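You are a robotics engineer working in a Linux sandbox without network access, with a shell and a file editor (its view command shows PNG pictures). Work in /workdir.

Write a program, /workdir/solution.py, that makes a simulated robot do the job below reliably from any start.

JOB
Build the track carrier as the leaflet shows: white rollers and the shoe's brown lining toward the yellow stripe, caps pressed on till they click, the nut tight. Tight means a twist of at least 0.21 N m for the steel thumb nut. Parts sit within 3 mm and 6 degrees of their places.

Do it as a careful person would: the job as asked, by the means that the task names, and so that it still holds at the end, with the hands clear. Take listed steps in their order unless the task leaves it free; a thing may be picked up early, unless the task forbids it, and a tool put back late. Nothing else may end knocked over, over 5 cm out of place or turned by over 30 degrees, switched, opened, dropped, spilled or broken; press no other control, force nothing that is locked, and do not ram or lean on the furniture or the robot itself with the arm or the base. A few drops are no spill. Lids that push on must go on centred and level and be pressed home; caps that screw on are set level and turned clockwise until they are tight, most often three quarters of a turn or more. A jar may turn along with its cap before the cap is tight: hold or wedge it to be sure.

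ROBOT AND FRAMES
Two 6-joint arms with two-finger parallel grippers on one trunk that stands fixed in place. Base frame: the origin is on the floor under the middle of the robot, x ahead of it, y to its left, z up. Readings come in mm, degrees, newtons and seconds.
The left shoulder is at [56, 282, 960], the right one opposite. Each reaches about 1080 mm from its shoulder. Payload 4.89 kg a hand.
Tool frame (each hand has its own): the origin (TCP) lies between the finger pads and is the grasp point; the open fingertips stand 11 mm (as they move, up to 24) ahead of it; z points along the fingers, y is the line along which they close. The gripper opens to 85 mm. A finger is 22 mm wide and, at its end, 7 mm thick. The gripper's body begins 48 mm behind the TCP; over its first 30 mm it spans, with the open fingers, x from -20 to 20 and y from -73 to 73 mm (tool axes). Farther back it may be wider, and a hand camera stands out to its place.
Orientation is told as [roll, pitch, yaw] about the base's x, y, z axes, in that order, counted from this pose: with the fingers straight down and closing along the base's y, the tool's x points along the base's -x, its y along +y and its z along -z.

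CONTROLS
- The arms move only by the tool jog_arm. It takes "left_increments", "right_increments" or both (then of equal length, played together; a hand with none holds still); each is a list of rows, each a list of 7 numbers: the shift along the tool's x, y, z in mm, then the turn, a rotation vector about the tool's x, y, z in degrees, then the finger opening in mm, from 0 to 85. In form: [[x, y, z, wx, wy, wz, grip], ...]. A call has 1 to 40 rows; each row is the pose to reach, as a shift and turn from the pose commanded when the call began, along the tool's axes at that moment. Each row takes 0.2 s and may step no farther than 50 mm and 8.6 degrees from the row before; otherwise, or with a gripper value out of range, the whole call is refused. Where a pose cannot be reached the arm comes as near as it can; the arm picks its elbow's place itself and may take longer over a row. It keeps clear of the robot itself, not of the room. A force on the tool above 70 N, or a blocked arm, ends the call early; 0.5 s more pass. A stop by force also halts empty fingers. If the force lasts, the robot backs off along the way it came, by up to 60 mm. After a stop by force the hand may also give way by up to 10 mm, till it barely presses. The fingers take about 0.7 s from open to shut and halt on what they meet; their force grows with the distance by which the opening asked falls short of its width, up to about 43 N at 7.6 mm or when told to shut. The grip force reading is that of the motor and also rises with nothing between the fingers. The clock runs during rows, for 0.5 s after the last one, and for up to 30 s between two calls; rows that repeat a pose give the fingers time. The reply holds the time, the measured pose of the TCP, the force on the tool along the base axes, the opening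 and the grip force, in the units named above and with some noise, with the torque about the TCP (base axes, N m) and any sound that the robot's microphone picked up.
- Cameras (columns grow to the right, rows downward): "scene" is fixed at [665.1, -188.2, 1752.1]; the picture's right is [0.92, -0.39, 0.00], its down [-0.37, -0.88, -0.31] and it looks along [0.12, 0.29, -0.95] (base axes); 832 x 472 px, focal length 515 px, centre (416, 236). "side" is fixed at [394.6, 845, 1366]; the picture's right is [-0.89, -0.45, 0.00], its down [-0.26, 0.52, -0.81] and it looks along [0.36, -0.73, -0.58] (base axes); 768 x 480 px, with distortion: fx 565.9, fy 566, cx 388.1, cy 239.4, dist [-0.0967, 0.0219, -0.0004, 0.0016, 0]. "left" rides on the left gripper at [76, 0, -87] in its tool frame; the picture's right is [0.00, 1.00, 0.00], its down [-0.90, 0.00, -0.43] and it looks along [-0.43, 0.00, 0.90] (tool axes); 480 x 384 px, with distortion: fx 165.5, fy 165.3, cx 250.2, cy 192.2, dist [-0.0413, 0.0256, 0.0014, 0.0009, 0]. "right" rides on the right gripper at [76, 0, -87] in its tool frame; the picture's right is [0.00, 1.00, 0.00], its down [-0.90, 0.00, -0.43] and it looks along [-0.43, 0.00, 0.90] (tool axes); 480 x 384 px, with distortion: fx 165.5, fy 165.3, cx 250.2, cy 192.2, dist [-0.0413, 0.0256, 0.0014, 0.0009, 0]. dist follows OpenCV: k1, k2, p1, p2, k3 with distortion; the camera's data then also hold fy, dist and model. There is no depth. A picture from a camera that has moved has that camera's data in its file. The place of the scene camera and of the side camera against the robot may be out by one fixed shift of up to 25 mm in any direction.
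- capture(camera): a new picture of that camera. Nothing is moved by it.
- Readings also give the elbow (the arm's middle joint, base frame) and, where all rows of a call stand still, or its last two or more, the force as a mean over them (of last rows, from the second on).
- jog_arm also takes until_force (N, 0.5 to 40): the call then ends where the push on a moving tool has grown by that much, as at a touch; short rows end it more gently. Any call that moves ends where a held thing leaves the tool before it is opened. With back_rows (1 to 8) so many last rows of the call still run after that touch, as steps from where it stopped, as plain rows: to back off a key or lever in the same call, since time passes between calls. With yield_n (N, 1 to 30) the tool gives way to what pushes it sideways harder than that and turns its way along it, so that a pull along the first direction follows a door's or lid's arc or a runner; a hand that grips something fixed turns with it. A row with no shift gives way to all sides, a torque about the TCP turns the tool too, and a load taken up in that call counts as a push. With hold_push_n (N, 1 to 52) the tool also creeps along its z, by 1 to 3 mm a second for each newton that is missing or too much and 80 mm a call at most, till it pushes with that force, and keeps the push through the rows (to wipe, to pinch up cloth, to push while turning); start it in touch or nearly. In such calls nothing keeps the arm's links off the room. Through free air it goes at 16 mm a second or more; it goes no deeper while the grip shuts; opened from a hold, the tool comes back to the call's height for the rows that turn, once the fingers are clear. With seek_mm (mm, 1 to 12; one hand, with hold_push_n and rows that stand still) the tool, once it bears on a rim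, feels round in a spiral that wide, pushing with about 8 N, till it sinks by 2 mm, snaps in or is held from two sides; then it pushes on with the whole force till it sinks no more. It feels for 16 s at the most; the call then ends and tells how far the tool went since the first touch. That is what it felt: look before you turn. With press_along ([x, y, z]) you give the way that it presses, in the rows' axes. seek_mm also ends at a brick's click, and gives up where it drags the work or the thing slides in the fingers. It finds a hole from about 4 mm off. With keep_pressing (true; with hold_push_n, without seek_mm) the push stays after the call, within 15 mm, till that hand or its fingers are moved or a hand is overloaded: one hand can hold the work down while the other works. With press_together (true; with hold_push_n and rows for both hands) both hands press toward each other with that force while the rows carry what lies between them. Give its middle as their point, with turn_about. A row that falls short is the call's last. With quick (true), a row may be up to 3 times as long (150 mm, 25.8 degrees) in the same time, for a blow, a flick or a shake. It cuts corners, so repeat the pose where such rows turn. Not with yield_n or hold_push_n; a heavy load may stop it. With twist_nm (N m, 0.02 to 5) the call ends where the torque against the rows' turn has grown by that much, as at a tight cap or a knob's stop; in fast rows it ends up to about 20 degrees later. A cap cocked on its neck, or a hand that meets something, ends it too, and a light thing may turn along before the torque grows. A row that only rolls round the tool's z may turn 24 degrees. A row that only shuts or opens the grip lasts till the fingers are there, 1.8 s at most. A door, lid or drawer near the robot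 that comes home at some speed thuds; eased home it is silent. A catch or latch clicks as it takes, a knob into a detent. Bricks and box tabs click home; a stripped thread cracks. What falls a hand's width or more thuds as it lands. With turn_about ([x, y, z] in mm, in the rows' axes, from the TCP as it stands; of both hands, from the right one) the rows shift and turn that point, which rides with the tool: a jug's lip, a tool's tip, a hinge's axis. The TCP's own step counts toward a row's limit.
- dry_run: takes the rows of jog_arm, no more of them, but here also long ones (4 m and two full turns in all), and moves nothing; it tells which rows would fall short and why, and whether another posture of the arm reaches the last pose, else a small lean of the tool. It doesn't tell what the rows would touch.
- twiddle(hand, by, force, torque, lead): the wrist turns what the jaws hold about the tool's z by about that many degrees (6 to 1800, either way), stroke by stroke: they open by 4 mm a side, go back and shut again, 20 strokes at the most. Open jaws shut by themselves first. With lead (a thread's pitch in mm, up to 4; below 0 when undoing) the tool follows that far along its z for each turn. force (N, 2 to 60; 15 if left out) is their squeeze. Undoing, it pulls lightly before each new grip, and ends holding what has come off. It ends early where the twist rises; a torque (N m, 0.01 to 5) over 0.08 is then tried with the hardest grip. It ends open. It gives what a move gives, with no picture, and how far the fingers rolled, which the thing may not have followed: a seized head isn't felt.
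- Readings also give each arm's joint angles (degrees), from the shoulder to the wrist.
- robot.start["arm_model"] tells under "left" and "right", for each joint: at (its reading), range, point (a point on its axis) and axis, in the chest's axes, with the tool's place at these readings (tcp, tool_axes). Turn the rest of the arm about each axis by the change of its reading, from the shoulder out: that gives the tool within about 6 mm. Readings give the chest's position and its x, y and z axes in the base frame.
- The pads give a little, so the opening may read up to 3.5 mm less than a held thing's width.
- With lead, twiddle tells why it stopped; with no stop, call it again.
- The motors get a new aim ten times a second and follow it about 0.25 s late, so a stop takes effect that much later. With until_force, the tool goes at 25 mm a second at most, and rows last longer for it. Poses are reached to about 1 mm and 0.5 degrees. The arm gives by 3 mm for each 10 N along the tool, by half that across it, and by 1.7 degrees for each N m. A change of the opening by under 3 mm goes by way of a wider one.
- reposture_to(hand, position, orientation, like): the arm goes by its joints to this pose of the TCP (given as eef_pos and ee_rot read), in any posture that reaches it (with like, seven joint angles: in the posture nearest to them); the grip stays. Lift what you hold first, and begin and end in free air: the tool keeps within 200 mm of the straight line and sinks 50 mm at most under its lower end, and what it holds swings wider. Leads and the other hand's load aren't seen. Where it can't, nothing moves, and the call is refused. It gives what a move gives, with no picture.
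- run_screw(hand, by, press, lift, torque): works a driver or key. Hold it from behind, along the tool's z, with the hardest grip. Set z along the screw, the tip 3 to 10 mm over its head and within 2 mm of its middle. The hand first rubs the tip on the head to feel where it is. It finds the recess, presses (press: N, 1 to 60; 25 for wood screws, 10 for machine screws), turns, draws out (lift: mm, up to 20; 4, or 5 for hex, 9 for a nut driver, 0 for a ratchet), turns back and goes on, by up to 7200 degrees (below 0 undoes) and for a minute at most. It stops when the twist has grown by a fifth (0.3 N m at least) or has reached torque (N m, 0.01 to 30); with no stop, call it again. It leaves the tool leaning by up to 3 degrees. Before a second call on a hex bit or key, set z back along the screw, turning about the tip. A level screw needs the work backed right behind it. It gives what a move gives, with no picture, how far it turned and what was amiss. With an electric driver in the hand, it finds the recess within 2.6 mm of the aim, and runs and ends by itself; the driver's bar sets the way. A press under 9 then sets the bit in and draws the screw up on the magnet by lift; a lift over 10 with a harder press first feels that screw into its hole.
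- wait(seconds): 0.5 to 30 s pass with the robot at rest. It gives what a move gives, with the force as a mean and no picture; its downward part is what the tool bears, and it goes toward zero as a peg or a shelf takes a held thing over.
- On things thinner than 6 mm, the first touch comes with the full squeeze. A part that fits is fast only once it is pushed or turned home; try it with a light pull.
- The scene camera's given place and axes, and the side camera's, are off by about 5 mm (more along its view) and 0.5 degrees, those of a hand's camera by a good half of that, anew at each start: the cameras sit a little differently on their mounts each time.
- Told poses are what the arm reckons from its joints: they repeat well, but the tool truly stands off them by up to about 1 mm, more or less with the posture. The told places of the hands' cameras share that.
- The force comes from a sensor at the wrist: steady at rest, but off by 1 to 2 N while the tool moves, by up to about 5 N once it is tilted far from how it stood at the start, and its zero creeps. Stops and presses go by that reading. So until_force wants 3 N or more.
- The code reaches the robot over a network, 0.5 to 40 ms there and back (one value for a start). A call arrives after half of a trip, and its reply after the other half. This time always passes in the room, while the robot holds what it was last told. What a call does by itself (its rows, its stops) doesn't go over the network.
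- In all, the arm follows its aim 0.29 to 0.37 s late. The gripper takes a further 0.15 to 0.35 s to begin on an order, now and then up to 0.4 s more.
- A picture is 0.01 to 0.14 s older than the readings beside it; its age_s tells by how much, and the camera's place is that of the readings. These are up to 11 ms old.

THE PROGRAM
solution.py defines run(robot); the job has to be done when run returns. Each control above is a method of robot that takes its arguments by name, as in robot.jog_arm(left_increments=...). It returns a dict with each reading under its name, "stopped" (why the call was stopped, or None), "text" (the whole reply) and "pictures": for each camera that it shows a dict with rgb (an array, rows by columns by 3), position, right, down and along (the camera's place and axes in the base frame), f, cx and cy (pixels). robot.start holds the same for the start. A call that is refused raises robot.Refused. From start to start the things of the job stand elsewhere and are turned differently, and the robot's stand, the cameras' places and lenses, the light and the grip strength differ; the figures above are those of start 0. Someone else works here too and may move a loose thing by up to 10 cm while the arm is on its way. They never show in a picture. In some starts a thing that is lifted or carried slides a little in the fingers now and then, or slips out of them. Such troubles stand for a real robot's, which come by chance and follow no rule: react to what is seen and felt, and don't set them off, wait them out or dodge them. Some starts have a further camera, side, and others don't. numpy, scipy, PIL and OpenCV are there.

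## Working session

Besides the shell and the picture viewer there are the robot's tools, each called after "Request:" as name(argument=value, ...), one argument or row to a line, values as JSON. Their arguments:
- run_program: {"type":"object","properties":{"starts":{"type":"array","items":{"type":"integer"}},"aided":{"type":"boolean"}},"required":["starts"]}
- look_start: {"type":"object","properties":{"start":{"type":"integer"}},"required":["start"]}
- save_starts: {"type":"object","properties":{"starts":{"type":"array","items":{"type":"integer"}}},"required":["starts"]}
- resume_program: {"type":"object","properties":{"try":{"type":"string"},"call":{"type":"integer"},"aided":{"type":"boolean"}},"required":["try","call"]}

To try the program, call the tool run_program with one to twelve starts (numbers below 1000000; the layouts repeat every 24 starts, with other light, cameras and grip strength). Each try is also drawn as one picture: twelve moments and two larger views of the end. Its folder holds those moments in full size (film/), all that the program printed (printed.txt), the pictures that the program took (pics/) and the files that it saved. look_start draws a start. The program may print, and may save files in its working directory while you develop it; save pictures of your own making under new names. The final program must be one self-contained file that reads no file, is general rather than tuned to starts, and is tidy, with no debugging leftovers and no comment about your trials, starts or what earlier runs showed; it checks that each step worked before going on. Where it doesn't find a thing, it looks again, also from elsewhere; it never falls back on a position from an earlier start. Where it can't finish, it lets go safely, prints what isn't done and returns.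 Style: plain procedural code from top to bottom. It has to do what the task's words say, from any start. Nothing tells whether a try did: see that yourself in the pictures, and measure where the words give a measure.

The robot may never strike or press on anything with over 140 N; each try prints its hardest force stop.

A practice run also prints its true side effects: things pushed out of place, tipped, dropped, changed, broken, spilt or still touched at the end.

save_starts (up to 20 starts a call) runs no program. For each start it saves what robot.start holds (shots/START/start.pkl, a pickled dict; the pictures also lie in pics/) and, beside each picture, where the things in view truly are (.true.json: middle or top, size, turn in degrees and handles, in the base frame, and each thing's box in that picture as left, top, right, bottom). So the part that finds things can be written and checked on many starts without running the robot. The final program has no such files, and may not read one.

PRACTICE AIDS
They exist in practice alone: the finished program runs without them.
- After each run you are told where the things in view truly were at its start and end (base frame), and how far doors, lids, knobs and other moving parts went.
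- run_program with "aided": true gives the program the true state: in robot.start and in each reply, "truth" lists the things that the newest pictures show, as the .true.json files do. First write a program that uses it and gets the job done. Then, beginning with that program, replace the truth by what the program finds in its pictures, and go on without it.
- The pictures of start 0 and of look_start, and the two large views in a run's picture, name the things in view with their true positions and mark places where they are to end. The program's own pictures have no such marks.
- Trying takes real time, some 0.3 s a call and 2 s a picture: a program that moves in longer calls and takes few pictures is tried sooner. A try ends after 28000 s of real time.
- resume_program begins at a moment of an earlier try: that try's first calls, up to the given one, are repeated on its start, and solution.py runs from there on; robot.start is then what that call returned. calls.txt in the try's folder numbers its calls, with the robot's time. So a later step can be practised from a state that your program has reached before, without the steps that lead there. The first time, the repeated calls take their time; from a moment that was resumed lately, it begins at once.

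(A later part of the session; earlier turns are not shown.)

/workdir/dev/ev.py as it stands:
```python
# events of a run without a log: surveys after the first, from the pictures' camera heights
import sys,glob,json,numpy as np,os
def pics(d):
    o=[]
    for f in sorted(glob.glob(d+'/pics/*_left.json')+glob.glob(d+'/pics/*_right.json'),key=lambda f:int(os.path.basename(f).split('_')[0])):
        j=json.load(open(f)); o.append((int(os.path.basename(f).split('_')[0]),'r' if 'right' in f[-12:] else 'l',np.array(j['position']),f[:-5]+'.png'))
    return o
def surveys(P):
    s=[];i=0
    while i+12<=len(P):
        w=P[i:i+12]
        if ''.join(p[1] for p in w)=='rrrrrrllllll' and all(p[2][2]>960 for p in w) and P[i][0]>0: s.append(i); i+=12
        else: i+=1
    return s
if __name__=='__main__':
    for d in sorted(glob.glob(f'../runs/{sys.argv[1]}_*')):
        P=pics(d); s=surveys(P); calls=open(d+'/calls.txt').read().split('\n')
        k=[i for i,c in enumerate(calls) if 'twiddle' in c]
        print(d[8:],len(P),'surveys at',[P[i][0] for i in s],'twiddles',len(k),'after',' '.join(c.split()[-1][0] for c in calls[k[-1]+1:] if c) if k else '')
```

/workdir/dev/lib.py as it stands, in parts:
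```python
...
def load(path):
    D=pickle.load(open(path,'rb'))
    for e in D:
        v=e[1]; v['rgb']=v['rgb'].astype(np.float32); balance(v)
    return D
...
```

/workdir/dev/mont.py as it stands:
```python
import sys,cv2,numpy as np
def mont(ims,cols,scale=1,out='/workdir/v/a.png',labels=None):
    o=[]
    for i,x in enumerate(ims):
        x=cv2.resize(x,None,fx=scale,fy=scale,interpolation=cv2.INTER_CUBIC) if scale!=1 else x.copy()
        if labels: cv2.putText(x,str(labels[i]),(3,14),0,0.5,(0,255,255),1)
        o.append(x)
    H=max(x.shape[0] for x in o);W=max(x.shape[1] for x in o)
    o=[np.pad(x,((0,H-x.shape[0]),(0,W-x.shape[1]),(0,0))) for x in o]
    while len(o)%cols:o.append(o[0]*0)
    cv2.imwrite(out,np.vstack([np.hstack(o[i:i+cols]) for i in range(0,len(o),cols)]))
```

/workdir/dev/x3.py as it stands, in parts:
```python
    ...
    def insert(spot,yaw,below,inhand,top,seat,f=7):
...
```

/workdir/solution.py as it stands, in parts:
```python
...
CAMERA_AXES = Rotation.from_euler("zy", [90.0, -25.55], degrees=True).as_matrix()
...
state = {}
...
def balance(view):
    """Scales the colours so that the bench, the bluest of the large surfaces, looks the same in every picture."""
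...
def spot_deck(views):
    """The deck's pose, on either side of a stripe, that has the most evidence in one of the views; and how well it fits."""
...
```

View /workdir/v/b.png

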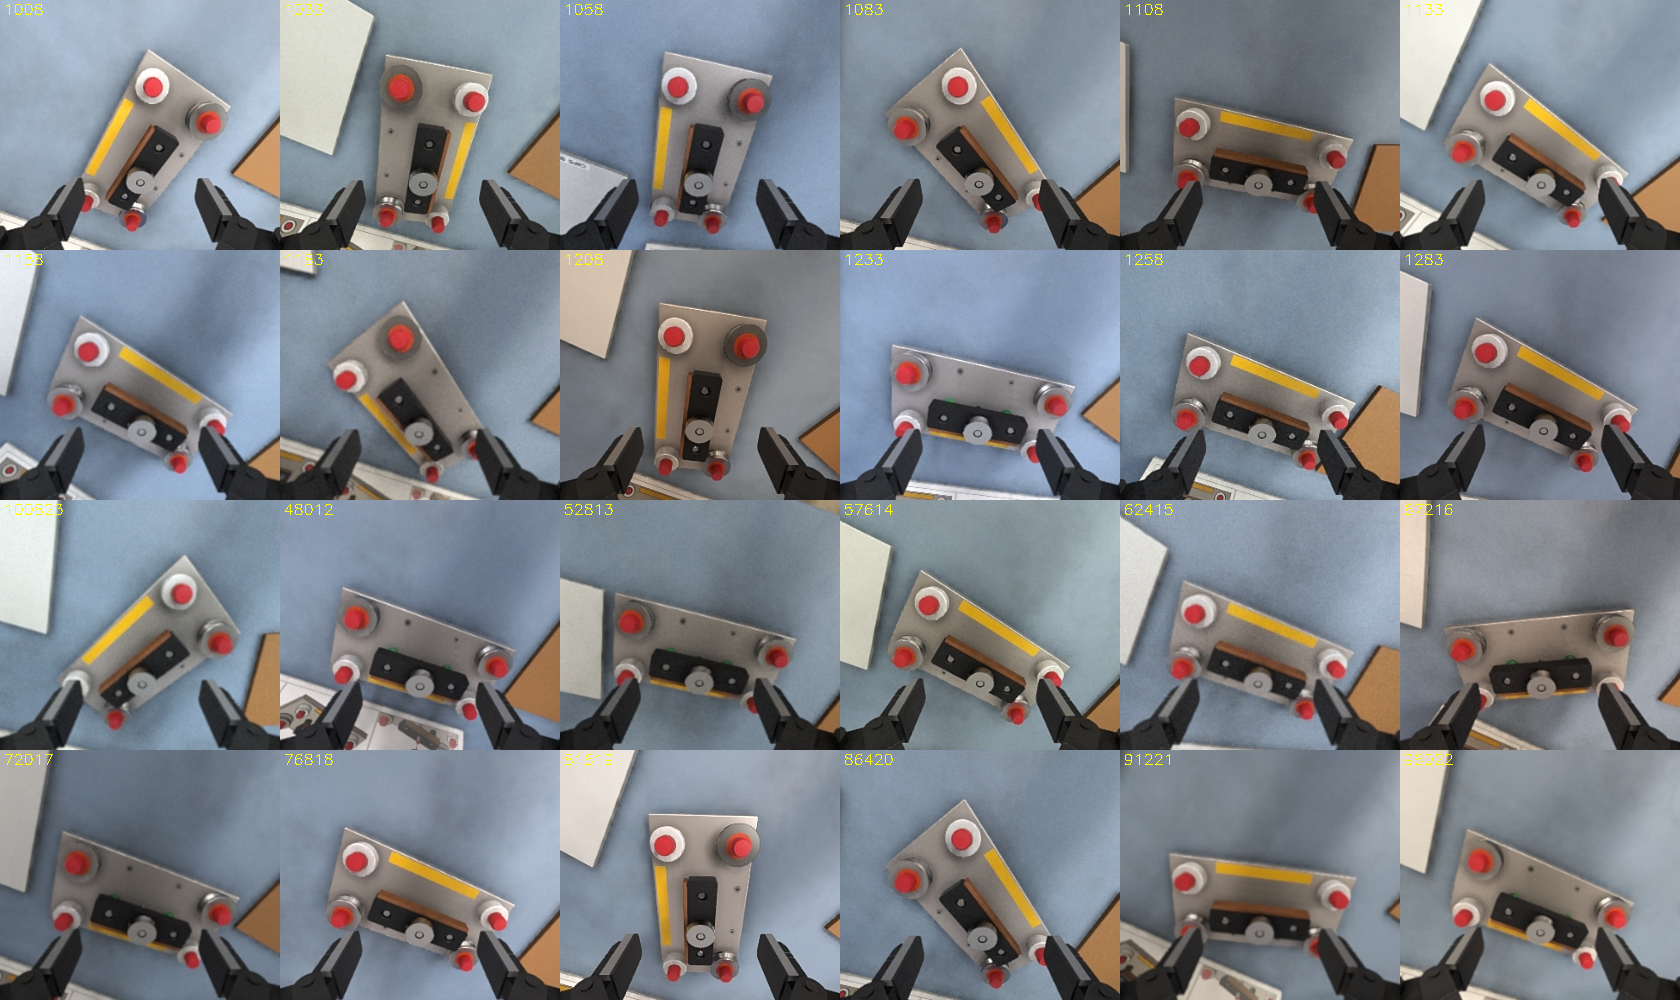

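View /workdir/v/a.png

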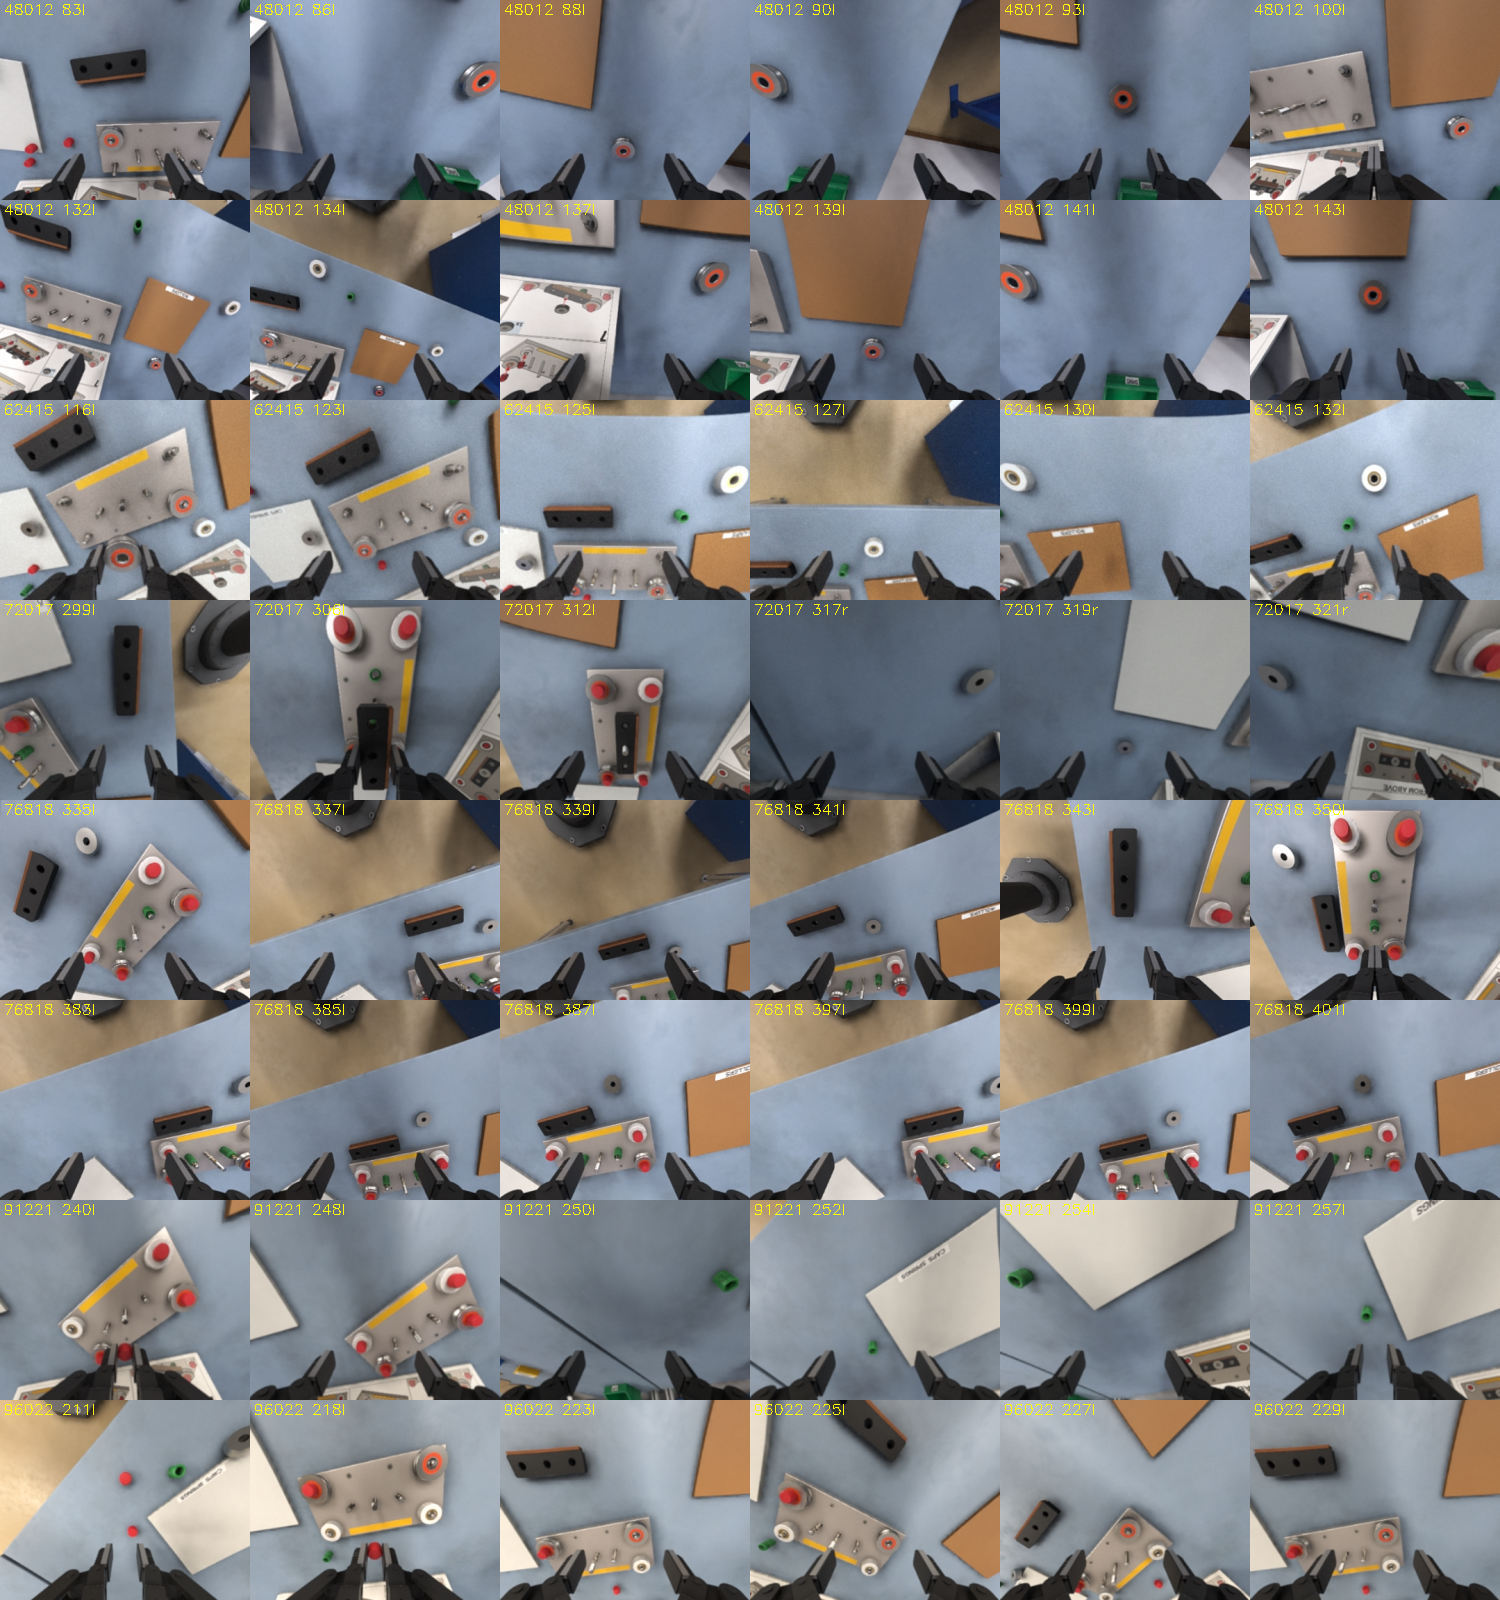

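```bash
cd /workdir/dev; cat > ev3.py <<'E'
import sys,json,glob,cv2,numpy as np
sys.path.insert(0,'/workdir')
import solution as S
from ev import *
from mont import mont
from scipy.spatial.transform import Rotation
for h in S.SHOULDER: S.state[h]={'mount':np.zeros(6)}
def view(p):
    j=json.load(open(p[3][:-4]+'.json'))
    axes=Rotation.from_matrix(np.array([j['right'],j['down'],j['along']]).T).as_matrix()@S.CAMERA_AXES.T
    v={'hand':'left' if p[1]=='l' else 'right','rgb':cv2.imread(p[3])[...,::-1].astype(np.float32),'axes':axes,'tcp':np.array(j['position'])-axes@S.CAMERA_PLACE,'opening':85.0,
       'focal':np.array([j['f'],j.get('fy',j['f'])]),'centre':np.array([j['cx'],j['cy']]),'dist':np.array(j['dist'])}
    S.balance(v); return v
P=pics('../runs/029_start1058'); o=[]
for p in P:
    if p[0]==0: continue
    d,m=S.spot_deck([view(p)])
    if m>0.55: o.append(f"{p[0]}:{d[0]:.0f},{d[1]:.0f},{d[3]:.0f}")
print(' '.join(o))
E
python3 ev3.py; python3 - <<'E'
import glob,cv2,sys
sys.path.insert(0,'/workdir/dev')
import os; os.chdir('/workdir/dev')
from ev import *
from mont import mont
ims=[];lab=[]
for d,n in (('029_start1208',511),('030_start48012',155),('030_start62415',144),('030_start72017',329),('030_start76818',413),('030_start91221',268),('029_start1183',252)):
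    P=pics('../runs/'+d); i=[k for k in surveys(P) if P[k][0]==n][0]
    for p in P[i-2:i]+P[i+12:i+16]:
        ims.append(cv2.resize(cv2.imread(p[3])[0:290,70:430],(250,200),interpolation=cv2.INTER_AREA)); lab.append(f"{d.split('start')[-1]} {p[0]}{p[1]}")
mont(ims,6,1,labels=lab)
E
```

```text
12:854,16,6 15:855,16,6 17:854,16,6 19:854,16,6 24:853,13,5 26:852,13,6 29:855,13,5 43:856,12,5 45:858,12,5 48:857,-9,5 53:851,-14,5 55:854,-16,5 58:861,-13,5 83:853,-15,5 100:852,-14,5 108:853,-15,5 132:853,-14,5 134:838,-16,5 139:994,-18,95 148:851,-14,5 155:852,-14,5 162:852,-14,5 178:863,-103,-175 182:855,-15,5 185:857,-11,5 200:854,-15,5 207:850,-16,5 209:852,-18,5 214:853,-12,5 220:852,-14,5 228:852,-15,5 230:852,-15,5 250:854,-14,5 253:853,-16,5 265:852,-14,5 272:853,-14,5 276:855,-12,5 278:853,-13,5 280:854,-12,5 287:853,-15,5 296:855,-15,5 298:844,-105,-175 300:854,-14,5 302:852,-14,5 304:853,-12,5 310:853,-15,5 317:853,-15,5 332:854,-16,5 338:854,-16,5 358:835,-6,4 379:835,-7,3 396:836,-7,3
```

View /workdir/v/a.png

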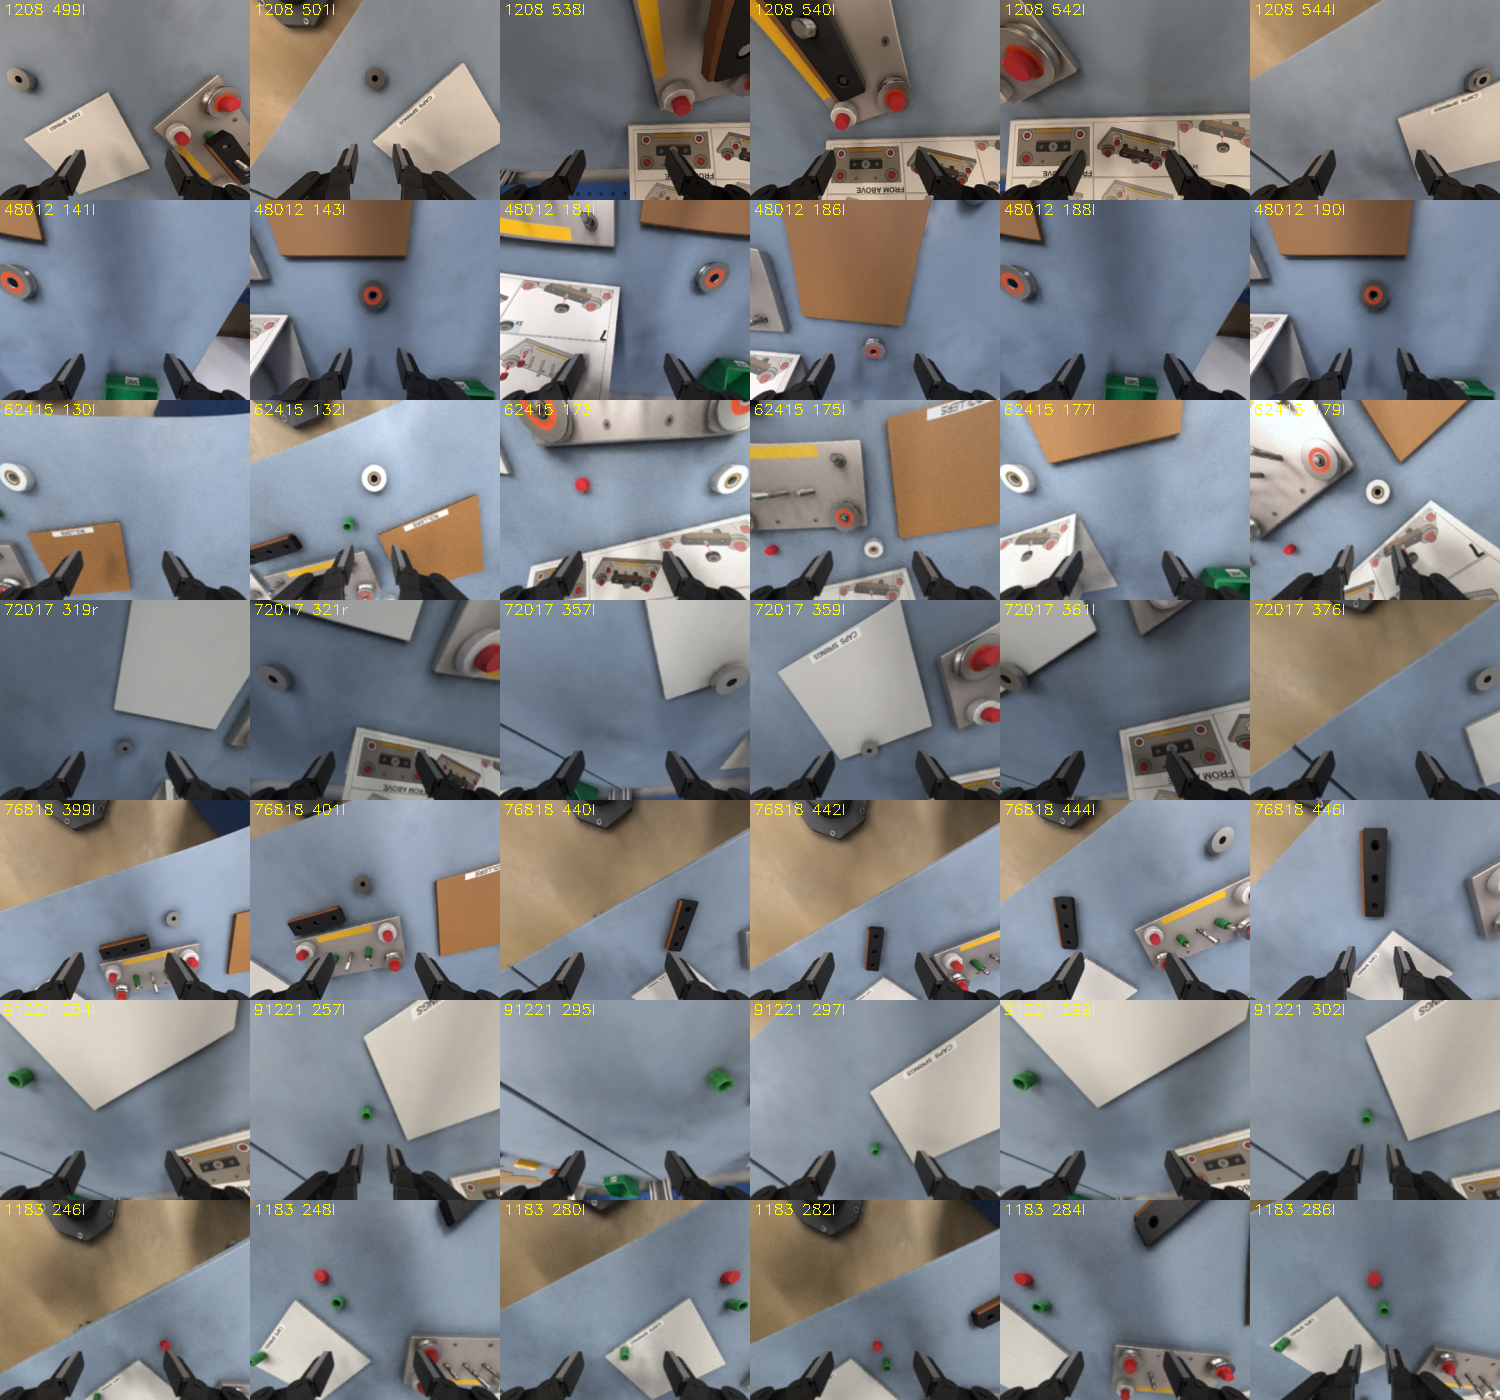

